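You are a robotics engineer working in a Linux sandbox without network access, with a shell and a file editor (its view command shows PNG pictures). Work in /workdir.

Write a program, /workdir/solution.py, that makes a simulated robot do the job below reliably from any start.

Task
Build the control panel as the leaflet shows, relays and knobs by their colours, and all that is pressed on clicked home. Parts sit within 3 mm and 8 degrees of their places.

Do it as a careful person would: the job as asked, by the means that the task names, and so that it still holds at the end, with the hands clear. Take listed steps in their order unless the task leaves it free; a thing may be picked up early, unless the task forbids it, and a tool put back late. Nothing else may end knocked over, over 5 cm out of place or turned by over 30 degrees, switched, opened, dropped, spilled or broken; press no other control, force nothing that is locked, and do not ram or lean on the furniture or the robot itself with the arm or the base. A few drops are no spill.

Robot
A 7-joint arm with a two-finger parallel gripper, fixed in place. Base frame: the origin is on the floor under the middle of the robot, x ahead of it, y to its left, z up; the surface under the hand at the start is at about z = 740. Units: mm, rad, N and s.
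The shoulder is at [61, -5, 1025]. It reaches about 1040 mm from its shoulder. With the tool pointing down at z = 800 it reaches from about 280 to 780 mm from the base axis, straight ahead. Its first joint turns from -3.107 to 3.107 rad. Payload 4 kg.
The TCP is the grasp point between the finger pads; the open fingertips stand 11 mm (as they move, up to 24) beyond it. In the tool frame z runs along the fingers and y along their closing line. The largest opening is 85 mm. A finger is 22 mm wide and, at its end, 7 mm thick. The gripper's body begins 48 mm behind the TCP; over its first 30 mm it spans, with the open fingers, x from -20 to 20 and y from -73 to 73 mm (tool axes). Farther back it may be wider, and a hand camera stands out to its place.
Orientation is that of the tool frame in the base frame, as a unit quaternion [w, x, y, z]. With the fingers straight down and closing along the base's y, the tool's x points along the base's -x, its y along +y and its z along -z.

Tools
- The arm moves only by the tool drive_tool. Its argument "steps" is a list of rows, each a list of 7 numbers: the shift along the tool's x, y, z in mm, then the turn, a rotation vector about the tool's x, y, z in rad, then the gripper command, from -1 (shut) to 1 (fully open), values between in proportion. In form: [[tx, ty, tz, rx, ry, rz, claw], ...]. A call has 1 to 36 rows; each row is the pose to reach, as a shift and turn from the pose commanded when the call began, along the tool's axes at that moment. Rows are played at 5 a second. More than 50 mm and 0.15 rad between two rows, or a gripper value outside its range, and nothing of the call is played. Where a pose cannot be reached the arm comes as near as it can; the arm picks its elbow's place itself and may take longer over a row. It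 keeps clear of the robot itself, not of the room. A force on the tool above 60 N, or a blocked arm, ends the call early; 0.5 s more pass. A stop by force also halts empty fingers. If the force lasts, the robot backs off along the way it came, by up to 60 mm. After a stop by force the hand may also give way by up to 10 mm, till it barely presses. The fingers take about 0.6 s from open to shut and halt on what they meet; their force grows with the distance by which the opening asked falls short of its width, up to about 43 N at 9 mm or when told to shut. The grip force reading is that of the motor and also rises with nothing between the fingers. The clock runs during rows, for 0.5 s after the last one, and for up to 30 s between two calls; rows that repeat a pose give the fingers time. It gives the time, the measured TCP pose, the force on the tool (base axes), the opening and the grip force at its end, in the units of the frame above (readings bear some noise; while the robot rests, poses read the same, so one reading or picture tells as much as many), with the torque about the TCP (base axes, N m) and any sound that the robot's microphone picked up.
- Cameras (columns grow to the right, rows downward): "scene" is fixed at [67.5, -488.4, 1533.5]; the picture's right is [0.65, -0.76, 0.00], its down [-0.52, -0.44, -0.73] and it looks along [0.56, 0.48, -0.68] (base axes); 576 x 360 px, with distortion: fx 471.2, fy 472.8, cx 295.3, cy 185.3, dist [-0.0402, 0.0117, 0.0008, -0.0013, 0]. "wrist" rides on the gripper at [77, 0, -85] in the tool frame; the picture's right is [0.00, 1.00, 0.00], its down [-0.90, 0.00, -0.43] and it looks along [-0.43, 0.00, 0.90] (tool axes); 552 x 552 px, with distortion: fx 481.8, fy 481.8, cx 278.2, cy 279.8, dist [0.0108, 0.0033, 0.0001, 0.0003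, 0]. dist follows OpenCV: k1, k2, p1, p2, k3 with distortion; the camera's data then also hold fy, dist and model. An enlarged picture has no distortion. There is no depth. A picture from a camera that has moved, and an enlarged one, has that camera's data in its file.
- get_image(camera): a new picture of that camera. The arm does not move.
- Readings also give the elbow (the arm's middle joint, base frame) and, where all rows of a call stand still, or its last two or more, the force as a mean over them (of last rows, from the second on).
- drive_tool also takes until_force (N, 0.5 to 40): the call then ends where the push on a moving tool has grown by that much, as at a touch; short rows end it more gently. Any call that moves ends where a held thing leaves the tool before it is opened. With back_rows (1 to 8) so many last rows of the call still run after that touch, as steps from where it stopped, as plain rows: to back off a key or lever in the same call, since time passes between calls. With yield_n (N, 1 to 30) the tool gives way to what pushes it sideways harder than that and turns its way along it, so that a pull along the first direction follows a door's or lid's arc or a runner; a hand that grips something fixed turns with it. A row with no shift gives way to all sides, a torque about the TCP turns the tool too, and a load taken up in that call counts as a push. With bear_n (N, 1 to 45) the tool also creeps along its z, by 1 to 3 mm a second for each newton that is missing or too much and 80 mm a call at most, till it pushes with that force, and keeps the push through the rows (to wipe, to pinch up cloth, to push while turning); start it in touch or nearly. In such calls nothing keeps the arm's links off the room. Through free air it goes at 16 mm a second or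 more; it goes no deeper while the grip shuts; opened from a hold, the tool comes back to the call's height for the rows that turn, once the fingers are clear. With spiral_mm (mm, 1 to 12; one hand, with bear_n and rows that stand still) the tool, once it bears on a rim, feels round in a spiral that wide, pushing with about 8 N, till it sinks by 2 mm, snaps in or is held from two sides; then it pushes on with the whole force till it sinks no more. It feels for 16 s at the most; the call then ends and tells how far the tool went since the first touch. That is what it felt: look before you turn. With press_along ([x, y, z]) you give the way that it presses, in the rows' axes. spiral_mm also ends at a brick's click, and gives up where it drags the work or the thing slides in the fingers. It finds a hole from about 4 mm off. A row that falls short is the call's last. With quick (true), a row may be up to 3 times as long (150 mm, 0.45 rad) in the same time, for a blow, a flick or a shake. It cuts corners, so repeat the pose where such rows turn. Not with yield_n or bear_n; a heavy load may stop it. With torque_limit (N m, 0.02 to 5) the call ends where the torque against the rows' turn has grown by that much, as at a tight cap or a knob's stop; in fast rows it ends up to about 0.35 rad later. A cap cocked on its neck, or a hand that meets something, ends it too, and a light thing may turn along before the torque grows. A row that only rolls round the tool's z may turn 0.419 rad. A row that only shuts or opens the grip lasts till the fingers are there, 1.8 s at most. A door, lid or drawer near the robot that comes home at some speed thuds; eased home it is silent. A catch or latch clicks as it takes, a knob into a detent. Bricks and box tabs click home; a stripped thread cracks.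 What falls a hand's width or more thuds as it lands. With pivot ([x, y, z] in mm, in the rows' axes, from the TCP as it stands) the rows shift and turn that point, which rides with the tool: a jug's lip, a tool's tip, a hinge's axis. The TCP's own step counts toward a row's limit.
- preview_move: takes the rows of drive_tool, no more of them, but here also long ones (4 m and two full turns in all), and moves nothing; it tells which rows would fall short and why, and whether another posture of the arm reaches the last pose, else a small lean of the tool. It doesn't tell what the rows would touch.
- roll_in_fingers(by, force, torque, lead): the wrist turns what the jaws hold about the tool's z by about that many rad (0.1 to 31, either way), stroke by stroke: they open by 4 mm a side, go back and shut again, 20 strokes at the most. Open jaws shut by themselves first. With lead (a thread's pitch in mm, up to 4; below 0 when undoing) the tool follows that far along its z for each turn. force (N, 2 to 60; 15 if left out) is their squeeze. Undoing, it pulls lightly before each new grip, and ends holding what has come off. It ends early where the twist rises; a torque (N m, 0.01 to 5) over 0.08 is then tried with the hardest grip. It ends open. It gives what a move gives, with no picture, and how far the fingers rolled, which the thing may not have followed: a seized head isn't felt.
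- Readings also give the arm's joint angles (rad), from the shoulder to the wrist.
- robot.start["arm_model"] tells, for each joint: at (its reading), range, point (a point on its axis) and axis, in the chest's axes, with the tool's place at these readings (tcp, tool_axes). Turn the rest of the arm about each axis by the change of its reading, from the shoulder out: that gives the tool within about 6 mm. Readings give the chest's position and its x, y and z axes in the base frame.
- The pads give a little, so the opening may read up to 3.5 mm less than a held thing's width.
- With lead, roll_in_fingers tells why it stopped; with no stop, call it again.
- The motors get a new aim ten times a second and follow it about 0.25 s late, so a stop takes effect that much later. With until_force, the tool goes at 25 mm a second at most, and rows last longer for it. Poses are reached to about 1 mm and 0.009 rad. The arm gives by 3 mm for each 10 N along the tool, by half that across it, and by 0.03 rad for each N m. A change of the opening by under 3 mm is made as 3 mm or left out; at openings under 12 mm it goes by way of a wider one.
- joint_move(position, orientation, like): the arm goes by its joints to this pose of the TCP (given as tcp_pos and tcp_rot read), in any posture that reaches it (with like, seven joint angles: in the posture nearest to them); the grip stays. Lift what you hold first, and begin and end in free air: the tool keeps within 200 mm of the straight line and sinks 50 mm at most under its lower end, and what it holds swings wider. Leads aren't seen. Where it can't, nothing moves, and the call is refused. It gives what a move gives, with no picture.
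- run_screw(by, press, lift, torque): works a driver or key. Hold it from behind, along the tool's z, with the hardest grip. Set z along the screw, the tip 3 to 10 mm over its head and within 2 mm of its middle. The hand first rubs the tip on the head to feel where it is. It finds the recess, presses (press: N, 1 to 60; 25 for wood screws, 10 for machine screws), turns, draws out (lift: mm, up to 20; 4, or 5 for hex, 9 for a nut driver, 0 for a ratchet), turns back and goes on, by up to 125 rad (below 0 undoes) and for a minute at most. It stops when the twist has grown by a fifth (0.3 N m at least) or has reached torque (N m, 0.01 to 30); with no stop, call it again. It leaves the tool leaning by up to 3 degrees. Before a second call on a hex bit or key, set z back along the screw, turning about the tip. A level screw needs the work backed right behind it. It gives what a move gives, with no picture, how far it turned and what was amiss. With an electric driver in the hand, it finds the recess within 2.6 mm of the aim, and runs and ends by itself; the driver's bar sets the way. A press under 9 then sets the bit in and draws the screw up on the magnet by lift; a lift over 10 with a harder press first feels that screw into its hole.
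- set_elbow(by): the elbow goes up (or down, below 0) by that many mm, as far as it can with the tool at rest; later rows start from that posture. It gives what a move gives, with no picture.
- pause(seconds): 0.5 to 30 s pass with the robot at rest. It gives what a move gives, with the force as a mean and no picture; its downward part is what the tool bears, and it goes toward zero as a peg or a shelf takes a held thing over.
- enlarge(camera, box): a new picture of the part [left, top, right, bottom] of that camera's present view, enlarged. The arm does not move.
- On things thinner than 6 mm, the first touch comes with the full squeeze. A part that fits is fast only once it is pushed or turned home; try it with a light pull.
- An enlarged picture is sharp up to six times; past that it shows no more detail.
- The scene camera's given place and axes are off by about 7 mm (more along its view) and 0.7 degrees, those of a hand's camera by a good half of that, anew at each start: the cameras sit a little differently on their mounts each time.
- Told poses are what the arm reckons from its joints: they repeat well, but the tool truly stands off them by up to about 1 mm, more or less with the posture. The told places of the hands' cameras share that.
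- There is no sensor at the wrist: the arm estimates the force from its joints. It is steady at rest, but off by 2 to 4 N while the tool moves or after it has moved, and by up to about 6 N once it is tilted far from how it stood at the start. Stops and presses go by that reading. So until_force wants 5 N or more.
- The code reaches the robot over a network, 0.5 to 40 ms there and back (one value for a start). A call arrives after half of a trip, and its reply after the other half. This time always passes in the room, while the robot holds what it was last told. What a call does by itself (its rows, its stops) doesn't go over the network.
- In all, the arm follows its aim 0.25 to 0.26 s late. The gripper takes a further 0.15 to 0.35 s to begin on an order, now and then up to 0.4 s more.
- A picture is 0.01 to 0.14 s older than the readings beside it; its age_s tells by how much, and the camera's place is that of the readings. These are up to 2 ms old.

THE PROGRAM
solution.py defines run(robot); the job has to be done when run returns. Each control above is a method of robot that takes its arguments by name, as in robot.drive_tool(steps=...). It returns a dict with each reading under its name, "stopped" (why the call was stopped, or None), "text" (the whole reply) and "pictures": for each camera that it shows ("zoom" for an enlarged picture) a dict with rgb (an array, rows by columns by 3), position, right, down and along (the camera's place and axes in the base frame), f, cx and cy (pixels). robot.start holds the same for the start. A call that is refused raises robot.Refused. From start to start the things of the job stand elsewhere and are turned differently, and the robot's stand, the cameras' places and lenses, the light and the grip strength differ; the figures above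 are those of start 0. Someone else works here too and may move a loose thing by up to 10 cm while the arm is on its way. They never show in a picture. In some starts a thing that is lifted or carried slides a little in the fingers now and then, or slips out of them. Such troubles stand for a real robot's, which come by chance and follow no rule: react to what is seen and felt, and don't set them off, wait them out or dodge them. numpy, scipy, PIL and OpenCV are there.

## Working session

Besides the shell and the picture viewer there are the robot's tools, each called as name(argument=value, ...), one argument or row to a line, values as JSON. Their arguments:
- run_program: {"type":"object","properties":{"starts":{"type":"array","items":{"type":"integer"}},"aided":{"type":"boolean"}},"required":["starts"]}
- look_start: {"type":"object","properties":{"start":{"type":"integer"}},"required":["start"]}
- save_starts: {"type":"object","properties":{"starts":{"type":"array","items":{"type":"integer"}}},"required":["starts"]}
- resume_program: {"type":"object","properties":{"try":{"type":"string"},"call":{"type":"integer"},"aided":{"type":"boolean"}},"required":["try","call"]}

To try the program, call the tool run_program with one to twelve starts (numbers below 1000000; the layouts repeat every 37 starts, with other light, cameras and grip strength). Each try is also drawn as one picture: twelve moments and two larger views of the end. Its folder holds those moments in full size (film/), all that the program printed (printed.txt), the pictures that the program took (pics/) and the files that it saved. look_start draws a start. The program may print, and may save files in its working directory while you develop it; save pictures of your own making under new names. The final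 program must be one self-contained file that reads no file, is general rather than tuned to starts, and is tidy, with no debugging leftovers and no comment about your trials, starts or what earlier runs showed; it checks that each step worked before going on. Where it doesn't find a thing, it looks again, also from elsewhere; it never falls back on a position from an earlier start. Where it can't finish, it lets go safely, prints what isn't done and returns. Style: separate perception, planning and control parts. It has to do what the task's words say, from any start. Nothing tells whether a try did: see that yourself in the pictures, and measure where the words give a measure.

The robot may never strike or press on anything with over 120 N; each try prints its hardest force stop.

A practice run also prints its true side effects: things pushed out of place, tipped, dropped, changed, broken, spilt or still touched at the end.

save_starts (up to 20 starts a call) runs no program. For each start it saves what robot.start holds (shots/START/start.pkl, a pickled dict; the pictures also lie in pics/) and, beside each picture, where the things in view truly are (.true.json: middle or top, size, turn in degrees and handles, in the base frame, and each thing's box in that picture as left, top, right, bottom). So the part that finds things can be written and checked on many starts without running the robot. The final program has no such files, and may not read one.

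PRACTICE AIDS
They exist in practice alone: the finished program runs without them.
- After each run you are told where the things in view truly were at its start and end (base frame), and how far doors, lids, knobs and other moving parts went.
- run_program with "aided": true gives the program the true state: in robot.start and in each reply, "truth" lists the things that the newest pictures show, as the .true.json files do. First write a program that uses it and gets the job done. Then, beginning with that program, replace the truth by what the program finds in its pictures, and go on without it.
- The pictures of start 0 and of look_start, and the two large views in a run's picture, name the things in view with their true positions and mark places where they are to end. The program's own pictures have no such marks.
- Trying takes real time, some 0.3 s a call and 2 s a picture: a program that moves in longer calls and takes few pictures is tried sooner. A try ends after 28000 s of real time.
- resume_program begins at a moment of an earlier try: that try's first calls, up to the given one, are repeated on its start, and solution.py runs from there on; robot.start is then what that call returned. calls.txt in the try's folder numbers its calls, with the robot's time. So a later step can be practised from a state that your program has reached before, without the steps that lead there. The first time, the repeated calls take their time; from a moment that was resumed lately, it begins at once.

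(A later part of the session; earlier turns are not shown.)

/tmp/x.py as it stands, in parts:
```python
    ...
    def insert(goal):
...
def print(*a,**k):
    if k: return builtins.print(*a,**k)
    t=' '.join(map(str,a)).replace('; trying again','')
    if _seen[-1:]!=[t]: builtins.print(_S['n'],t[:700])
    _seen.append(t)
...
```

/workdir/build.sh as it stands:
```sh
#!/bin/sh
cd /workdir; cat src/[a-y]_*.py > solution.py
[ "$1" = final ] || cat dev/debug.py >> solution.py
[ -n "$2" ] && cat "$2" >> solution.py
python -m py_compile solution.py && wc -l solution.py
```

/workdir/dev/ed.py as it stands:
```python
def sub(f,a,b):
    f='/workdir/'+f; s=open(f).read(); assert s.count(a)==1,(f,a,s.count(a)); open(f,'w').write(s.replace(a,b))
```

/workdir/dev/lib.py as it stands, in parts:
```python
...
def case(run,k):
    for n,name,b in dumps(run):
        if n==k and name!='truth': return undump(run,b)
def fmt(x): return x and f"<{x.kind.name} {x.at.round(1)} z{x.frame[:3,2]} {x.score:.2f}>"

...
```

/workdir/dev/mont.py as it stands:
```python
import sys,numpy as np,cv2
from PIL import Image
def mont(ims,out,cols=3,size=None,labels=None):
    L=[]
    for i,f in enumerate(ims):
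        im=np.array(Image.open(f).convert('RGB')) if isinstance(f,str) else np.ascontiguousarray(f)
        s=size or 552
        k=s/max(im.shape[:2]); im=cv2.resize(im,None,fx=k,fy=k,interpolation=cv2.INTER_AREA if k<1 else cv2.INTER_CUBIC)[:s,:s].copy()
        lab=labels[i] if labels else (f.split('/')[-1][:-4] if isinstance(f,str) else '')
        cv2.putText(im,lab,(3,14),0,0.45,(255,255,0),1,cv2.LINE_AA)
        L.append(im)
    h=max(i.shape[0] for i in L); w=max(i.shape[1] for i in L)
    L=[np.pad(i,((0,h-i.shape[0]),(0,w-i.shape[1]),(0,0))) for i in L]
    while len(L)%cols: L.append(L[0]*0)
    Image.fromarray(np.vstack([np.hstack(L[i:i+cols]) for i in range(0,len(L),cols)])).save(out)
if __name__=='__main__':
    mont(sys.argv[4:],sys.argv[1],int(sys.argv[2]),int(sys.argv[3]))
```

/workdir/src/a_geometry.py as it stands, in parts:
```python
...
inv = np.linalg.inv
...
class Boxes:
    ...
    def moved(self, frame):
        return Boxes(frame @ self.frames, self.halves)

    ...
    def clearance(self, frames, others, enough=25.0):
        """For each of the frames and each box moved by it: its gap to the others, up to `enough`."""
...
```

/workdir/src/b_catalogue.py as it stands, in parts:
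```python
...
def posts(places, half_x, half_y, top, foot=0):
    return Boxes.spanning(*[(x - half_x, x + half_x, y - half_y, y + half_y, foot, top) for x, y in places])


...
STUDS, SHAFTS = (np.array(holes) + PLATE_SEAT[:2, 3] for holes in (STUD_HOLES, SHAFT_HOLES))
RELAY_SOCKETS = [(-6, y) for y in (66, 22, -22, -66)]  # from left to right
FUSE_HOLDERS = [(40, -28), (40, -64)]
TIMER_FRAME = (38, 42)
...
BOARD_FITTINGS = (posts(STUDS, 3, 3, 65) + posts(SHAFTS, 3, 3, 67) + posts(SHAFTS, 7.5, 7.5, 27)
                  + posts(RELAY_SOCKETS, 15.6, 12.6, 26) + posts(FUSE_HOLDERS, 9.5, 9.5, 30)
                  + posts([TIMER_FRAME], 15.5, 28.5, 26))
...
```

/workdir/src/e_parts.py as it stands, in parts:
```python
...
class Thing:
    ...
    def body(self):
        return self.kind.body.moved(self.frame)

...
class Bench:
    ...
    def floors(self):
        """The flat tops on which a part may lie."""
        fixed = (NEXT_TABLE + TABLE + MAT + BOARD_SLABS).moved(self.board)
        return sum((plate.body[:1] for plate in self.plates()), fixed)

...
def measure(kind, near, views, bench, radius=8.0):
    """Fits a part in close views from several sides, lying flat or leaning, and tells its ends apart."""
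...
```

```bash
cd /workdir && cat src/m_kinematics.py src/n_planner.py
```

```text
# ======================================================================================
# Planning: the arm and the hand
# ======================================================================================

CAMERA = pose(np.array([[0, 1, 0], [-0.9026, 0, -0.4305], [-0.4305, 0, 0.9026]]).T, (77.3, -0.3, -85.7))
DOWN = np.diag([1.0, -1.0, -1.0])  # fingers down, with the camera on the far side
SIGHT = 0.33  # the camera's clearest line of sight leans this far from the fingers' direction
WIDEST = 85.2


def finger_reach(gap):
    """How far the fingertips stand beyond the TCP."""
    return np.sqrt(55 ** 2 - ((gap - 14) / 2) ** 2) - 31


def hand(gap, closing_to=None):
    """The hand in the tool frame, as it sweeps from one opening to a smaller one. The pads come first."""
    out, tip = gap / 2, finger_reach(gap)
    inner, far = (out, tip) if closing_to is None else (closing_to / 2, max(tip, finger_reach(closing_to)))
    finger = [(11, inner, out + 7.5, tip - 38, far), (8, out + 7, out + 13, tip - 40, tip - 6),
              (20, inner, out + 31, tip - 55, tip - 38), (20, 0, min(out + 50, 73), -90, tip - 55)]
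    return Boxes.spanning(*[(-x, x, side * y0, side * y1, z0, z1) for x, y0, y1, z0, z1 in finger for side in (1, -1)],
                          (-42, 42, -45, 45, -350, -85), (-60, -41, -19, 19, -120, -84),
                          (42, 99, -12, 12, -120, -86), (40, 85, -46, 46, -170, -140))


class Kinematics:
    """The arm as a shoulder, an elbow that points up, and a wrist."""

    LOW = np.array([-2.6, -0.4, -1.0, 0.2, -2.0, 0.3, -2.85])
    HIGH = np.array([2.6, 1.75, 1.0, 2.43, 2.0, 1.97, 2.85])

    def __init__(self, start):
        model, chest = start["arm_model"], pose(np.array(start["chest axes"]).T, start["chest position"])
        self.readings = np.array(model["at"])
        self.points, self.axes = apply(chest, model["point"]), unit(np.array(model["axis"]) @ chest[:3, :3].T)
        self.tool = chest @ pose(np.array(model["tool_axes"]).T, model["tcp"])
        links = [link[0] for link in self.links(np.zeros((1, 7)))]
        joints = [apply(link, point) for link, point in zip(links, self.points)]
        self.shoulder, self.offset = np.array([*joints[0][:2], joints[1][2]]), joints[5][1] - joints[0][1]
        self.lengths = np.diff([joints[1][2], joints[3][2], joints[5][2], (links[-1] @ self.tool)[2, 3]])

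    def links(self, joints):
        turns = [turn(np.outer(change, axis)) for change, axis in zip((joints - self.readings).T, self.axes)]
        hinges = [pose(rotation, point - rotation @ point) for rotation, point in zip(turns, self.points)]
        return list(itertools.accumulate(hinges, np.matmul))

    def forward(self, joints):
        return self.links(joints)[-1] @ self.tool

    def inverse(self, tools):
        """The joint angles for tool poses, and their margin to the working range (below 0: out of reach)."""
        upper, fore, last = self.lengths
        x, y, z = (tools[:, :3, 3] - last * tools[:, :3, 2] - self.shoulder).T
        out = np.sqrt((x * x + y * y - self.offset ** 2).clip(1))
        bend = ((out ** 2 + z * z - upper ** 2 - fore ** 2) / (2 * upper * fore)).clip(-1, 1)
        q1, q4 = np.arctan2(y, x) - np.arctan2(self.offset, out), np.arccos(bend)
        q2 = np.arctan2(out, z) - np.arctan2(fore * np.sin(q4), upper + fore * bend)
        wrist = turn(np.outer(-q2 - q4, Y)) @ turn(np.outer(-q1, Z)) @ tools[:, :3, :3]
        joints = np.stack([q1, q2, 0 * q1, q4, -np.arctan2(wrist[:, 1, 2], wrist[:, 0, 2]),
                           np.arccos(wrist[:, 2, 2].clip(-1, 1)), np.arctan2(wrist[:, 2, 1], wrist[:, 2, 0])], 1)
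        return joints, np.minimum(joints - self.LOW, self.HIGH - joints).min(1)

    def is_twisted(self, joints, tool):
        """Whether the arm, which picks its elbow's place itself, has wound its shoulder far round."""
        return abs(joints[0] - self.inverse(tool[None])[0][0, 0]) > 1.3

    def within_reach(self, tools):
        """The poses, shifted level so that the wrist is neither too near the shoulder nor too far from it."""
        upper, fore, last = self.lengths
        wrists = tools[:, :3, 3] - last * tools[:, :3, 2] - self.shoulder
        limits = [np.sqrt((upper ** 2 + fore ** 2 + 2 * upper * fore * np.cos(bend) - wrists[:, 2] ** 2).clip(0))
                  for bend in (self.HIGH[3], self.LOW[3])]
        out = norm(wrists[:, :2], axis=1)
        return shifted(tools, wrists * [1, 1, 0] * (out.clip(*limits) / out - 1)[:, None])


# ======================================================================================
# Planning: views, grips and routes
# ======================================================================================

STAND_OFF = 35.0        # the hand comes in and draws back this far along its fingers
STEEPEST = 1.12         # the hand's largest lean from upright
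ROOM = np.array([1, 1, 1, 1, 2, 2, 3, 3, 6, 6, 6, 6])  # what each box of the hand needs round it


@dataclass
class Grips:
    """Ways to hold a part."""
    poses: np.ndarray   # the tool in the part's frame
    widths: np.ndarray
    costs: np.ndarray   # the poorer the hold, the higher

    def __getitem__(self, which):
        return Grips(self.poses[which], self.widths[which], self.costs[which])


@dataclass
class Move:
    """Take a thing, and either fit it or set it down."""
    thing: Thing
    grip: np.ndarray    # the tool in the part's frame
    width: float
    opening: float
    goal: np.ndarray    # the part's pose at the end
    fits: bool
    cost: float


def backed(tools, by=STAND_OFF):
    return tools @ pose(at=-by * Z)


def grip_faces(thing):
    """For each closing line in the part's frame: the width, points on the gripped face, and whether it is flat."""
    kind, up = thing.kind, thing.frame[2, :3]
    if kind.round:
        low, high = kind.hold or (-kind.half[2], kind.half[2])
        for closing in heading(angles(24) + np.arctan2(up[1], up[0])):
            yield closing, 2 * kind.half[0], np.outer(np.arange(low + 0.5, high), Z), False
    for axis in [2] if kind.round else [0] if kind is FACEPLATE else range(3):
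        spans = [np.linspace(1.5 - half, half - 1.5, int(half)) for half in kind.half]
        face = grid(*spans[:axis], [0], *spans[axis + 1:])
        face = face[norm(face, axis=1) < kind.half[0] - 2] if kind.round else face
        yield from ((sign * np.eye(3)[axis], 2 * kind.half[axis], face, True) for sign in (1, -1))


def askew_faces(thing):
    """The same for any level closing line; a part that is gripped askew may turn to suit the pads."""
    vertices = thing.kind.model.vertices
    flats = [(normal, face) for normal, _, face, flat in grip_faces(thing) if flat]
    for closing in heading(angles(36)) @ thing.frame[:3, :3]:
        out = vertices @ closing
        touched = vertices[out < out.min() + 0.3].mean(0), vertices[out > out.max() - 0.3].mean(0)
        yield closing, np.ptp(out).round(), np.linspace(*touched, 3), False
        yield from ((closing, np.ptp(out).round(), face, True) for normal, face in flats if closing @ normal > 0.82)


def grips(thing, faces):
    """The ways to take a thing by these faces from above: more or less leaning, deep and off centre."""
    up, found = thing.frame[2, :3], [(np.zeros((0, 4, 4)), [], [])]
    depth, side, _ = grid([*range(2, 13), 14, 16, 18, 21, 25], [0, -2, 2, -4, 4, -7, 7, -10, 10, -13, 13]).T
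    for closing, width, face, flat in faces:
        if abs(closing @ up) > (0.85 if thing.kind is FACEPLATE else 0.6):
            continue
        for along in turn(np.outer(np.arange(-8, 9) * np.pi / 24, closing)) @ unit((closing @ up) * closing - up):
            across = np.cross(closing, along)
            x, z = face @ across, face @ along
            middle, tip = x.mean() + side, z.min() + depth
            off = abs(x - middle[:, None])
            sideways = 0 if flat else norm(along[:2])  # a round side rolls out of a shallow grip
            deep_enough = (tip[:, None] - z - 0.2 - sideways) / (1.5 + 2 * sideways)
            inside = np.minimum(deep_enough, (10.8 - off) / 1.5).clip(0, 1)
            length = 1.2 * np.sqrt(inside.sum(1)) if flat else inside.sum(1)
            good = (length > 2.5) & (-along @ up > np.cos(STEEPEST))
            share = inside[good] / inside[good].sum(1, keepdims=True)
            cost = (10 / length[good] + 0.7 * ((share * off[good]).sum(1) / 11) ** 2 + 0.02 * norm(share @ face, axis=1)
                    + 0.03 * abs(side[good]) + 12 * (closing @ up) ** 2 + (flat and thing.kind.round))
            at = np.outer(middle[good], across) + np.outer(tip[good] - finger_reach(width), along)
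            found.append((pose(np.array([across, closing, along]).T, at), np.full(good.sum(), width), cost))
    return Grips(*map(np.concatenate, zip(*found)))


def standing_heights(kind, ups):
    """How high a part's middle lies over a floor, with each of these directions of its frame upward."""
    if kind.round:
        return norm(ups[:, :2], axis=1) * kind.half[0] + abs(ups[:, 2]) * kind.half[2]
    return abs(ups) @ kind.half


def ranked(costs):
    """The indices of the finite costs, the lowest first."""
    return np.argsort(costs)[:np.isfinite(costs).sum()]


def raising_grips(frames, lean=0.65):
    """About where the hand has to be to stand up parts that lie in these poses."""
    yaws = turn(np.outer(np.arctan2(frames[:, 1, 2], frames[:, 0, 2]), Z))
    return backed(pose(yaws @ turn(lean * Y) @ DOWN, frames[:, :3, 3]), 28)


def tightness(room):
    return np.where(room > 0, 1.5 * np.exp(-room.clip(0)), np.inf)


def floor_room(shape, up, heights):
    """The room that the hand has over a floor; `up` is in the tool's axes, `heights` are the TCP's."""
    lowest = up @ shape.frames[:, :3, 3].T - abs(up) @ shape.halves.T
    return (heights[:, None] + lowest - ROOM).min(1)


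class Planner:
    def __init__(self, kinematics, bench):
        self.kinematics, self.bench = kinematics, bench
        self.spots = None   # where the part in question may be set down, and at what costs
        self.failed = []    # the tool poses of grips that have failed

    def strain(self, tools):
        """The cost of the arm's posture at each pose; infinite out of reach."""
        joints, margin = self.kinematics.inverse(tools)
        cost = np.exp(-margin.clip(0) / 0.12) + 0.05 * abs(joints[:, 6]) + 0.1 * abs(joints[:, 4])
        return np.where(margin > 0, cost, np.inf)

    def mistrust(self, tools):
        """The cost of gripping at each pose, where a grip like it has failed; infinite after two failures."""
        failures = sum((norm(tools[:, :3, 3] - tool[:3, 3], axis=1) < 12) & (abs(tools[:, :3, 1] @ tool[:3, 1]) > 0.97)
                       & (tools[:, :3, 2] @ tool[:3, 2] > 0.98) for tool in self.failed)
        return np.where(failures < 2, 3 * failures, np.inf)

    def visit(self, tools, opening, width, obstacles):
        """The cost of working the fingers at each pose; infinite where the hand cannot come, or go up."""
        cost = np.max([self.strain(poses) for poses in (tools, backed(tools), shifted(tools, 30 * Z))], 0)
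        room = np.where(np.isfinite(cost), 9.0, -1.0)
        for shape, back in ((hand(opening, width), 0), (hand(opening), STAND_OFF / 2), (hand(opening), STAND_OFF)):
            free = room > 0
            gaps = shape.clearance(backed(tools[free], back), obstacles, 10)
            room[free] = np.minimum(room[free], (gaps - ROOM).min(1))
        return cost + tightness(room)

    def free_spots(self, thing, count=5):
        """Clear places on the mat where the arm can work from all sides, and their costs."""
        on_mat = grid(*[np.arange(40 - half, half - 39, 15) for half in MAT.halves[0, :2]], [5])
        spots = apply(self.bench.board @ MAT.frames[0], on_mat)
        others = self.bench.obstacles(but=[thing])
        room = posts([(0, 0)], 1, 1, 20).clearance(pose(at=spots), others[others.tops() > spots[0, 2] + 3], 90)[:, 0]
        inside = (MAT.halves[0] - abs(on_mat))[:, :2].min(1)
        radius = norm((spots - self.kinematics.shoulder)[:, :2], axis=1)
        cost = (6 * np.exp((thing.kind.half.max() - room) / 25) + 4 * np.exp(-inside / 35) + ((radius - 480) / 130) ** 2
                + norm(spots - thing.at, axis=1) / 500 + norm(spots - self.bench.board[:3, 3], axis=1) / 1000)
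        chosen = []
        for k in np.argsort(cost):
            if len(chosen) < count and all(norm(spots[k] - spots[other]) > 50 for other in chosen):
                chosen.append(k)
        return spots[chosen], cost[chosen] - cost.min()

    def best_move(self, thing, options, ups, seat, squeeze):
        """The best move by one of the grips, where each leaves the part with its direction in `ups` upward."""
        kind, poses, tools = thing.kind, options.poses, thing.frame @ options.poses
        others = self.bench.obstacles(but=[thing])
        floor = self.bench.board[2, 3] - 10 if kind is FACEPLATE else self.bench.level(thing.at[None])[0]
        drops = kind.drop * (ups @ thing.frame[2, :3] < 0.7)
        end_ups = (ups[:, None] @ poses[:, :3, :3])[:, 0]
        end_heights = (ups * poses[:, :3, 3]).sum(1) + standing_heights(kind, ups)
        end_heights += drops if seat is None else -kind.sunk - 0.5
        leans = np.arccos((-np.array([tools[:, 2, 2], end_ups[:, 2]])).clip(-1, 1))
        costs = options.costs + (1.5 if seat is None else 6) * (leans ** 2).sum(0) + self.mistrust(tools)
        costs[leans[1] >= STEEPEST] = np.inf

        def moves_by(batch, width, slack):
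            """The moves by some of the best grips of a batch, each checked against all obstacles."""
            taking = costs[batch] + 6 / slack + self.visit(tools[batch], width + slack, width, others.grown(-squeeze))
            order = ranked(taking)
            picked = np.concatenate([order[:8], order[8::len(order) // 8 + 1]])
            for k, cost in zip(batch[picked], taking[picked]):
                goals, extra = self.goals(kind, ups[k], drops[k], seat, others)
                total = cost + extra + self.visit(goals @ poses[k], width + 8, width, others)
                for best in ranked(total)[:1]:
                    yield Move(thing, poses[k], width, width + slack, goals[best], seat is not None, total[best])

        moves = []
        for width, slack in itertools.product(np.unique(options.widths), (12, 5)):
            shape, mine = hand(width + slack, width), np.flatnonzero(options.widths == width)
            rough = (costs[mine] + tightness(floor_room(shape, tools[mine, 2, :3], tools[mine, 2, 3] - floor))
                     + tightness(floor_room(shape, end_ups[mine], end_heights[mine])))
            if rough.min() + 6 / slack < min((move.cost for move in moves), default=np.inf):
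                mine, rough = mine[np.isfinite(rough)], rough[np.isfinite(rough)]
                batches = np.split(mine[ranked(rough + self.strain(tools[mine]))][:15000], [300, 1000, 3000, 7000])
                moves += next(filter(None, (list(moves_by(batch, width, slack)) for batch in filter(len, batches))), [])
        return min(moves, key=lambda move: move.cost, default=None)

    def goals(self, kind, up, drop, seat, obstacles):
        """The poses in which a part may end, and their costs: in its seat, or else on a free spot with `up` upward."""
        if seat is not None:
            count = 24 if kind.round else 1 if kind is FACEPLATE else 2
            return seat @ pose(turn(np.outer(angles(count), Z))), np.zeros(count)
        (spots, costs), stance = self.spots, swing(up, Z)
        goals = pose(turn(np.outer(angles(16), Z)) @ stance, spots[:, None] + (rest_height(kind, stance) + drop) * Z)
        goals, costs = goals.reshape(-1, 4, 4), costs.repeat(16)
        if abs(up[2]) < 0.7:
            width = 2 * kind.half[:2].max()
            costs = costs + 2 * self.visit(raising_grips(goals), width + 12, width, obstacles).clip(0, 3)
        return goals, costs

    def next_move(self, thing, seat, squeeze=0.0):
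        """Fits the part if it stands ready; else brings it a step nearer to that. Without a seat, moves it away.

        At the grip the hand makes do with `squeeze` less room than it should have.
        """
        if thing.kind.reversible and thing.frame[2, 2] < 0:
            thing.frame = thing.frame @ FLIP
        options, self.spots = grips(thing, grip_faces(thing)), self.free_spots(thing)
        back = -options.poses[:, :3, 2]
        upright = np.where(thing.kind.reversible & (back[:, 2:] < 0), -Z, Z)
        if seat is not None:
            straight = back[:, 2] > (0.7 if thing.kind is FACEPLATE else 0.985)
            move = self.best_move(thing, options[straight], upright[straight], seat, squeeze)
            if move and (move.cost < 7 or thing.kind is FACEPLATE or thing.handled > 2):
                return move
        across = np.cross(options.poses[:, :3, 1], Z)
        lying = unit(back * [1, 1, 0] + 1e-6 * across)
        if thing.kind.round:  # one that stands on its head need only be tipped so far that it lies down by itself
            laid = [np.cos(short) * lying - np.sin(short) * Z for short in (0, 0.27, 0.53)]
        else:
            laid = [np.sign(lying) * np.eye(3)[abs(lying).argmax(1)]]
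        for ups in (upright, *laid, -upright):
            move = self.best_move(thing, options, ups, None, squeeze)
            if move or thing.kind is FACEPLATE:
                return move
        options = grips(thing, askew_faces(thing))
        return self.best_move(thing, options, np.tile(thing.frame[2, :3], (len(options.poses), 1)), None, squeeze)

    def viewpoint(self, target, side, distance, joints, shape, ignore=()):
        """A tool pose from which the hand's camera sees the target, from as near that side as it can."""
        sides = np.vstack([side, Z] + [leaning_to(angles(16), tilt) for tilt in (0.2, 0.4, 0.6, 0.8, 1.0)])
        rolls = turn(np.outer(angles(16), Z)) @ turn(-SIGHT * Y) @ DOWN
        rotations = np.concatenate([swing(Z, each) @ rolls for each in sides])
        sides = sides.repeat(len(rolls), 0)
        tools = pose(rotations, target + distance * sides - rotations @ CAMERA[:3, 3])
        way = abs(self.kinematics.inverse(tools)[0] - joints).sum(1)
        cost = 4 * norm(sides - side, axis=1) + 0.7 * self.strain(tools) + 0.2 * way
        obstacles = self.bench.obstacles(but=ignore)
        cost += 3 * obstacles.hide(target + distance * sides, target + 3 * Z)
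        for batch in np.array_split(ranked(cost), 20):
            clear = shape.clearance(tools[batch], obstacles, 30).min(1) >= 30
            if clear.any():
                return tools[batch[clear][0]]
        raise Trouble("there is no place to look from")

    def route(self, joints, start, end, shape, obstacles, margin=14.0):
        """Waypoints from one pose to another: up as far as needed, across, and down. None if there is no way."""
        goal = self.kinematics.inverse(end[None])[0][0]
        count = int(max(norm(end[:3, 3] - start[:3, 3]) / 10, abs(goal - joints).sum() / 0.1)) + 2
        shares = np.linspace(0, 1, count)[:, None]
        swung = self.kinematics.forward(joints + shares * (goal - joints))
        swung[[0, -1]] = start, end
        straight = start[:3, 3] + shares * (end[:3, 3] - start[:3, 3])
        at_ends = np.minimum(shape.clearance(swung[[0, -1]], obstacles, margin), 1) - 1
        lowest = straight[:, 2].min()
        detours = itertools.product(range(0, 330, 12), (0, 0.5, 1))
        for rise, bow in sorted(detours, key=lambda detour: detour[0] + 100 * detour[1]):
            across = pose(swung[:, :3, :3], straight + bow * (swung[:, :3, 3] - straight) * [1, 1, 0])
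            across[:, 2, 3] = np.maximum(straight[:, 2], lowest + rise)
            across = self.kinematics.within_reach(across)
            postures, room = self.kinematics.inverse(across)
            if room.min() < min(room[0], 0) - 0.08 or abs(np.diff(postures, axis=0)).max() > 0.5:
                continue
            if shape.clearance(across, obstacles, margin).min() < margin:
                continue
            legs = between(start, across[0], 6), between(end, across[-1], 6)
            if all((shape.clearance(leg, obstacles, 2) > least).all() for leg, least in zip(legs, at_ends)):
                return [across[:1], across[1:], end[None]]
        return None
```

```bash
cd /workdir && cat dev/lib.py; cat dev/debug.py; ls runs/032_start24 | head; df -h /workdir | tail -1; nproc; free -g
```

```text
import glob,pickle,sys,time
exec(compile(''.join(open(f).read() for f in sorted(glob.glob('/workdir/src/[a-y]_*.py'))),'src','exec'))
from mont import mont
from PIL import Image
np.set_printoptions(precision=2,suppress=True,linewidth=190)
def L(f): return pickle.load(open(f,'rb'))
def draw(view,model,frame,half=None,size=300,im=None):
    c=view.project(frame[:3,3]); h=(half or 30)/view.pixel_size(frame[:3,3]); k=size/(2*h)
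    M=np.array([[k,0,size/2-k*c[0]],[0,k,size/2-k*c[1]]]); im=cv2.warpAffine(view.rgb if im is None else im,M,(size,size),flags=cv2.INTER_CUBIC)
    P,_,o=view.edges_of(model,frame)
    for p,oo in zip(view.project(P)@M[:,:2].T+M[:,2],o): cv2.circle(im,tuple(int(round(x*16)) for x in p),10,(0,255,0) if oo else (255,0,255),-1,cv2.LINE_AA,4)
    return im
def cases(pat='runs/00[89]_start*'):
    for d in sorted(glob.glob(pat)):
        M=twist(np.load(d+'/cal.npy')[:6])
        for i in range(22):
            fs=sorted(glob.glob(f'{d}/part{i}_*.pkl'))
            if fs: yield d[5:],L(fs[0])['thing'],(lambda fs=fs,M=M:[View(L(f),M) for f in fs])
def tcp(p): return pose(Rotation.from_quat(np.roll(p['tcp_rot'],-1)).as_matrix(),p['tcp_pos'])
KINDS={k.name:k for k in SMALL_KINDS}; KINDS['lamp']=KINDS['pilot lamp lens']=LAMP
def bcases(pat='runs/00[89]_start*'):
    for d in sorted(glob.glob(pat)):
        c=np.load(d+'/cal.npy'); M=twist(c[:6]); B=twist(c[6:12]*[1,1,1,0,0,1]); s=d.split('start')[1]
        b=Bench(B); b.leaflet=SHEET_BODY.moved(B@shifted(SHEET_STANCE,(242-12*(s=='5'),-20*(s=='5'),0))); b.loose=[Thing(FACEPLATE,B@pose(at=(60,272,21)))]
        for i in range(22):
            P=[L(f) for f in sorted(glob.glob(f'{d}/part{i}_*.pkl'))]
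            if P and P[0]['thing']['name'] in KINDS: yield s,P[0]['thing'],b,(lambda P=P,M=M,b=b:[BenchView(p,M,hand(p['gap'])[:8].moved(tcp(p)),b,np.full(3,130.)) for p in P])
import io,zlib,functools
KINDS['faceplate']=FACEPLATE
def dumps(run):
    f=open(f'/workdir/runs/{run}/dump.pkl','rb')
    while True:
        try: yield pickle.load(f)
        except EOFError: return
def undump(run,b):
    memo={}; b=zlib.decompress(b) if b[0]==0x78 else b
    class U(pickle.Unpickler):
        def persistent_load(s,p):
            if p[0]=='arr': return np.frombuffer(zlib.decompress(p[1]),np.float32).reshape(p[2]).astype(float).cumsum(0)
            if p[0]=='kind': return KINDS[p[1]]
            if p[0]=='model': return globals()[p[1]] if p[1].isupper() else KINDS[p[1]].model
            if p[0]=='view':
                pic,a,k=p[2]; v=globals()[p[1]](dict(pic,rgb=image(run,pic['file'])),*a,**k); v.screens=p[3]; v.file=pic['file']; return v
            if p[2] not in memo: o=memo[p[2]]=object.__new__(globals()[p[1]]); o.__dict__.update(p[3])
            return memo[p[2]]
    return U(io.BytesIO(b)).load()
def case(run,k):
    for n,name,b in dumps(run):
        if n==k and name!='truth': return undump(run,b)
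def fmt(x): return x and f"<{x.kind.name} {x.at.round(1)} z{x.frame[:3,2]} {x.score:.2f}>"

def picfile(run,name):
    n=int(str(name).split('_')[0]); d=f'/workdir/runs/{run}'
    if n==0: return f'{d}/pics/{name}.png'
    calls=[int(l.split()[0]) for l in open(d+'/calls.txt') if 'enlarge' in l or 'get_image' in l]
    fs=sorted((f for f in glob.glob(d+'/pics/*.png') if '/000_' not in f),key=lambda f:int(f.split('/')[-1].split('_')[0]))
    return fs[calls.index(n)]

@functools.cache
def imgs(run):
    out={}
    for f in glob.glob(f'/workdir/runs/{run}/imgs*.pkl'):
        f=open(f,'rb')
        while True:
            try: k,v=pickle.load(f); out[k]=v
            except EOFError: break
    return out
def image(run,name):
    return cv2.imdecode(imgs(run)[name],1)[...,::-1].copy() if name in imgs(run) else np.array(Image.open(picfile(run,name)).convert('RGB'))
ln = lambda T: np.degrees(np.arccos(-T[2, 2].clip(-1, 1)))
def fm(x): return x and f"<move {ln(x.thing.frame@x.grip):.0f}/{ln(x.goal@x.grip):.0f} w{x.width:.0f}+{x.opening-x.width:.0f} c{x.cost:.1f} hold{inv(x.grip)[:3,3].round(1)} to{x.goal[:3,3].round()} up{x.goal[2,2]:.0f} fits={x.fits}>"
def rescreen(run,k,z):
    """case with the views rebuilt so that only fitted parts above z are screens"""
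    init=BenchView.__init__
    def f(s,pic,mount,screens,bench,white):
        sc=screens[:8]+screens[8:][screens[8:].tops()>z]; init(s,pic,mount,sc,bench,white); s._sc=sc
    BenchView.__init__=f
    try: a,kw=case(run,k)
    finally: BenchView.__init__=init
    for x in a:
        if isinstance(x,list):
            for v in x:
                if isinstance(v,View): v.screens=v._sc
    return a,kw


# ---------------- development layer ----------------
import pickle, zlib, copy, time, traceback, functools
np.set_printoptions(precision=1, suppress=True, linewidth=200)
_LOG = open('log.txt', 'w', buffering=1); _S = dict(n=0, clock=0, k=0, truth=None); _DUMP = open('dump.pkl', 'wb')
def _log(*a): print(f"[{_S['n']} {_S['clock']:.0f}s]", *a, file=_LOG)
def _fmt(x):
    if isinstance(x, Thing): return f"<{x.kind.name} {x.at} z{np.array2string(x.frame[:3,2],precision=2)} {x.score:.2f}>"
    if isinstance(x, Kind): return x.name
    if isinstance(x, Move):
        ln = lambda T: np.degrees(np.arccos(-T[2, 2].clip(-1, 1)))
        return f"<move {ln(x.thing.frame@x.grip):.0f}/{ln(x.goal@x.grip):.0f} w{x.width:.0f}+{x.opening-x.width:.0f} c{x.cost:.1f} hold{inv(x.grip)[:3,3]} to{x.goal[:3,3]} up{x.goal[2,2]:.0f} fits={x.fits}>"
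    if isinstance(x, np.ndarray): return f"{x[:3,3]}r{turn_of(x)*57.3}" if x.shape == (4, 4) else str(x) if x.size < 8 else 'arr'
    if isinstance(x, (list, tuple)): return '(' + ' '.join(_fmt(y) for y in x) + ')'
    if isinstance(x, (float, np.floating)): return f"{x:.2f}"
    return str(x) if x is None or isinstance(x, (int, str, bool)) else '.'
class _Pk(pickle.Pickler):
    def persistent_id(s, o):
        if isinstance(o, np.ndarray) and o.size > 3000: return ('arr', zlib.compress(np.diff(o.round(2).astype(np.float32), axis=0, prepend=0).round(2).astype(np.float32).tobytes()), o.shape)
        if isinstance(o, Kind): return ('kind', o.name)
        if isinstance(o, (Marks, Solid)): return ('model', 'BOARD' if o is BOARD else 'SHEET' if o is SHEET else [k.name for k in SMALL_KINDS + [FACEPLATE] if k.model is o][0])
        if isinstance(o, View): return ('view', type(o).__name__, o._args, o.screens)
        if isinstance(o, (Thing, Bench, Boxes, Move, Planner, Kinematics)): return ('obj', type(o).__name__, id(o), o.__dict__)
def _keep_args(cls):
    init = cls.__init__
    def f(s, pic, *a, **k):
        init(s, pic, *a, **k)
        a = list(a)
        if cls is BenchView:
            b = a[2] = copy.copy(a[2]); b.loose = [copy.copy(t) for t in b.loose]; b.fitted = [copy.copy(t) for t in b.fitted]
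        s._args = ({q: v for q, v in pic.items() if q != 'rgb'}, a, k)
    cls.__init__ = f
_keep_args(View); _keep_args(BenchView)
def _trace(owner, name, dump=False, show=None):
    fn = globals()[name] if owner is None else getattr(owner, name)
    def f(*a, **k):
        tag = ''
        if dump: _S['k'] += 1; tag = f"#{_S['k']}"; import io; bio = io.BytesIO(); _Pk(bio).dump((a, k)); pickle.dump((_S['k'], name, zlib.compress(bio.getvalue())), _DUMP); _DUMP.flush()
        pre = _fmt([a[i] for i in show or () if i < len(a)]); t = time.process_time()
        try: r = fn(*a, **k)
        except Exception as e: _log(name + tag, pre, 'RAISES', repr(e)); raise
        _log(name + tag, pre, '->', _fmt(r), f"{time.process_time()-t:.1f}s"); return r
    if owner is None: globals()[name] = f
    else: setattr(owner, name, f)
for _n in ('find_marks', 'solve_mount', 'read_colours', 'find_parts', 'find_faceplate'): _trace(None, _n, True)
_trace(None, 'measure', True, (0, 1)); _trace(None, 'follow_up', True, (0,)); _trace(None, 'in_fingers', True, (0,))
_trace(Planner, 'next_move', True); _trace(Scout, 'inspect', False, (1,))
for _n, _sh in (('sight_seat', (1,)), ('insert', ()), ('set_down', ()), ('take', ()), ('fit_part', ()), ('install', (1,))): _trace(Builder, _n, False, _sh)
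_route = Planner.route
def _r(*a, **k):
    r = _route(*a, **k)
    if r is None:
        import io; _S['k'] += 1; bio = io.BytesIO(); _Pk(bio).dump((a, k)); pickle.dump((_S['k'], 'route', bio.getvalue()), _DUMP); _DUMP.flush(); _log(f"route#{_S['k']} FAILS")
    return r
_trace(Scout, 'get_ready')
Planner.route = _r
class _Robot:
    def __init__(s, r):
        s.r, s.start, s.Refused = r, r.start, r.Refused; s.calls = open('moves.txt', 'w', buffering=1)
        for c, p in r.start['pictures'].items(): p['file'] = f'000_{c}'
    def __getattr__(s, name):
        def f(**k):
            _S['n'] += 1; r = getattr(s.r, name)(**k); _S['clock'] = r.get('clock', _S['clock'])
            for c, p in (r.get('pictures') or {}).items():
                p['file'] = f"{_S['n']:03d}_{c}"
                with open(f"imgs{_S['n']//300}.pkl", 'ab') as fh: pickle.dump((p['file'], cv2.imencode('.jpg', p['rgb'][..., ::-1], [cv2.IMWRITE_JPEG_QUALITY, 98, cv2.IMWRITE_JPEG_SAMPLING_FACTOR, cv2.IMWRITE_JPEG_SAMPLING_FACTOR_444])[1]), fh)
            if 'tcp_pos' in r:
                extra = ' | '.join(l for l in r['text'].split('\n') if not l.startswith(('stops so', 'chest', 'elbow', 'joint', 'tcp_', 'clock', 'contact_f', 'mean f', 'torque', 'finger_g', 'grip_f')))
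                print(_S['n'], f"{r['clock']:.0f}s", name[:5], len(k.get('steps', ())), {q: v for q, v in k.items() if q not in ('steps', 'press_along')} or '', r['tcp_pos'], 'F', r['contact_force'], 'gap', r['finger_gap'], 'q', np.array2string(np.array(r['joint angles']), precision=2), extra[:230], file=s.calls)
            if r.get('truth') and r.get('pictures'): pickle.dump((_S['n'], 'truth', r['truth']), _DUMP)
            return r
        return f
_run = run
def run(robot):
    t = time.process_time()
    try: _run(_Robot(robot))
    except Exception: print(traceback.format_exc()[-700:])
    print('cpu', round(time.process_time() - t)); _DUMP.close()
calls.txt
dump.pkl
film
film.png
imgs0.pkl
imgs1.pkl
imgs2.pkl
imgs3.pkl
log.txt
moves.txt
/dev/vda        252G  4.0G   78G   5% /
2
               total        used        free      shared  buff/cache   available
Mem:               3           0           3           0           0           3
Swap:              0           0           0
```

```bash
cd /workdir && grep -n "#21[0-3] " runs/032_start24/log.txt | cut -c1-260; cat > /tmp/ph.py <<'E'
import sys; sys.path.insert(0,'dev'); exec(open('dev/lib.py').read())
R='032_start24'
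a,k=case(R,212)
t=measure(*a,**k); print(fmt(t))
b=a[3]
print((inv(b.board)@t.frame)[:3,3])
for i in range(len(BOARD_FITTINGS.frames)):
    print(i, t.kind.body.clearance(t.frame[None],BOARD_FITTINGS[i:i+1].moved(b.board)).min().round(1), end='; ')
E
python /tmp/ph.py
```

```text
346:[784 1309s] in_fingers#210 (<spacer pillar [379.9 417.7 766.9] z[-0. -0.  1.] 0.97>) -> <spacer pillar [379.8 417.6 766.9] z[0. 0. 1.] 0.90> 0.0s
350:[793 1326s] find_parts#211 () -> (<spacer pillar [492.2 107.2 790.3] z[ 0.23 -0.36  0.9 ] 0.44> <spacer pillar [489.7  57.1 780.8] z[-0.11  0.2  -0.97] 0.46>) 3.3s
351:[793 1326s] measure#212 (spacer pillar [492.2 107.2 790.3]) -> <spacer pillar [488.5 113.1 775.5] z[-0.26  0.36 -0.9 ] 0.65> 1.1s
352:[795 1333s] find_parts#213 () -> (<spacer pillar [525.5  99.9 784.9] z[-0. -0.  1.] 0.46> <spacer pillar [489.9  66.2 791.1] z[0.05 0.55 0.83] 0.58>) 4.0s
<spacer pillar [492.2 107.2 790.3] z[ 0.24 -0.36  0.9 ] 0.64>
[-40.89  49.83  40.28]
0 25.0; 1 25.0; 2 25.0; 3 25.0; 4 -8.5; 5 25.0; 6 25.0; 7 -5.4; 8 25.0; 9 25.0; 10 14.6; 11 17.0; 12 25.0; 13 25.0; 14 25.0; 15 25.0; 16 25.0; 
```

```bash
cd /workdir && cat > /tmp/e.py <<'E'
import sys; sys.path.insert(0,'dev')
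from ed import sub
sub('b_catalogue', '''BOARD_FITTINGS = (posts(STUDS, 3, 3, 65) + posts(SHAFTS, 3, 3, 67) + posts(SHAFTS, 7.5, 7.5, 27)
                  + posts(RELAY_SOCKETS, 15.6, 12.6, 26) + posts(FUSE_HOLDERS, 9.5, 9.5, 30)
                  + posts([TIMER_FRAME], 15.5, 28.5, 26))''', '''POTENTIOMETERS = posts(SHAFTS, 3, 3, 67) + posts(SHAFTS, 7.5, 7.5, 27)
BOARD_FITTINGS = (posts(STUDS, 3, 3, 65) + POTENTIOMETERS + posts(RELAY_SOCKETS, 15.6, 12.6, 26)
                  + posts(FUSE_HOLDERS, 9.5, 9.5, 30) + posts([TIMER_FRAME], 15.5, 28.5, 26))''')
sub('e_parts', '''        """Whether a part would reach deep into the floor, so that it cannot be where it seems to be."""
        return thing.kind.body.clearance(thing.frame[None], self.floors()).min() < -5''', '''        """Whether a part would reach deep into something solid, so that it cannot be where it seems to be."""
        solids = self.floors() + POTENTIOMETERS.moved(self.board)
        return thing.kind.body.clearance(thing.frame[None], solids).min() < -5''')
E
cat dev/ed.py; python /tmp/e.py; python /tmp/ph.py
```

```text
def sub(f,a,b):
    f='/workdir/'+f; s=open(f).read(); assert s.count(a)==1,(f,a,s.count(a)); open(f,'w').write(s.replace(a,b))
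<spacer pillar [492.2 107.2 790.3] z[ 0.24 -0.36  0.9 ] 0.64>
[-40.89  49.83  40.28]
0 25.0; 1 25.0; 2 25.0; 3 25.0; 4 -8.5; 5 25.0; 6 25.0; 7 -5.4; 8 25.0; 9 25.0; 10 14.6; 11 17.0; 12 25.0; 13 25.0; 14 25.0; 15 25.0; 16 25.0; Traceback (most recent call last):
  File "/tmp/e.py", line 3, in <module>
    sub('b_catalogue', '''BOARD_FITTINGS = (posts(STUDS, 3, 3, 65) + posts(SHAFTS, 3, 3, 67) + posts(SHAFTS, 7.5, 7.5, 27)
    ~~~^^^^^^^^^^^^^^^^^^^^^^^^^^^^^^^^^^^^^^^^^^^^^^^^^^^^^^^^^^^^^^^^^^^^^^^^^^^^^^^^^^^^^^^^^^^^^^^^^^^^^^^^^^^^^^^^^^^
                      + posts(RELAY_SOCKETS, 15.6, 12.6, 26) + posts(FUSE_HOLDERS, 9.5, 9.5, 30)
                      ^^^^^^^^^^^^^^^^^^^^^^^^^^^^^^^^^^^^^^^^^^^^^^^^^^^^^^^^^^^^^^^^^^^^^^^^^^
                      + posts([TIMER_FRAME], 15.5, 28.5, 26))''', '''POTENTIOMETERS = posts(SHAFTS, 3, 3, 67) + posts(SHAFTS, 7.5, 7.5, 27)
                      ^^^^^^^^^^^^^^^^^^^^^^^^^^^^^^^^^^^^^^^^^^^^^^^^^^^^^^^^^^^^^^^^^^^^^^^^^^^^^^^^^^^^^^^^^^^^^^^^^^^^^^^^^^^^^^^^^^^^^
    BOARD_FITTINGS = (posts(STUDS, 3, 3, 65) + POTENTIOMETERS + posts(RELAY_SOCKETS, 15.6, 12.6, 26)
    ^^^^^^^^^^^^^^^^^^^^^^^^^^^^^^^^^^^^^^^^^^^^^^^^^^^^^^^^^^^^^^^^^^^^^^^^^^^^^^^^^^^^^^^^^^^^^^^^
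                      + posts(FUSE_HOLDERS, 9.5, 9.5, 30) + posts([TIMER_FRAME], 15.5, 28.5, 26))''')
                      ^^^^^^^^^^^^^^^^^^^^^^^^^^^^^^^^^^^^^^^^^^^^^^^^^^^^^^^^^^^^^^^^^^^^^^^^^^^^^^^
  File "/workdir/dev/ed.py", line 2, in sub
    f='/workdir/'+f; s=open(f).read(); assert s.count(a)==1,(f,a,s.count(a)); open(f,'w').write(s.replace(a,b))
                       ~~~~^^^
FileNotFoundError: [Errno 2] No such file or directory: '/workdir/b_catalogue'
```

```bash
cd /workdir && sed -i "s#'b_catalogue'#'src/b_catalogue.py'#; s#'e_parts'#'src/e_parts.py'#" /tmp/e.py && python /tmp/e.py && python /tmp/ph.py; echo; ./build.sh && python dev/lint.py; tail -5 solution.py
```

```text
<spacer pillar [489.1 114.5 784.9] z[-0.  0. -1.] 0.42>
[-43.97  57.1   34.9 ]
0 25.0; 1 25.0; 2 25.0; 3 25.0; 4 -6.5; 5 25.0; 6 25.0; 7 -9.0; 8 25.0; 9 25.0; 10 15.1; 11 19.1; 12 25.0; 13 25.0; 14 25.0; 15 25.0; 16 25.0; 
1843 solution.py
unused ['run']
undefined {'refusal', 'np', 'itertools', 'Rotation', 'cKDTree', 're', 'dataclass', 'ConvexHull', 'trouble', 'cv2', 'least_squares'}
def run(robot):
    t = time.process_time()
    try: _run(_Robot(robot))
    except Exception: print(traceback.format_exc()[-700:])
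    print('cpu', round(time.process_time() - t)); _DUMP.close()
```

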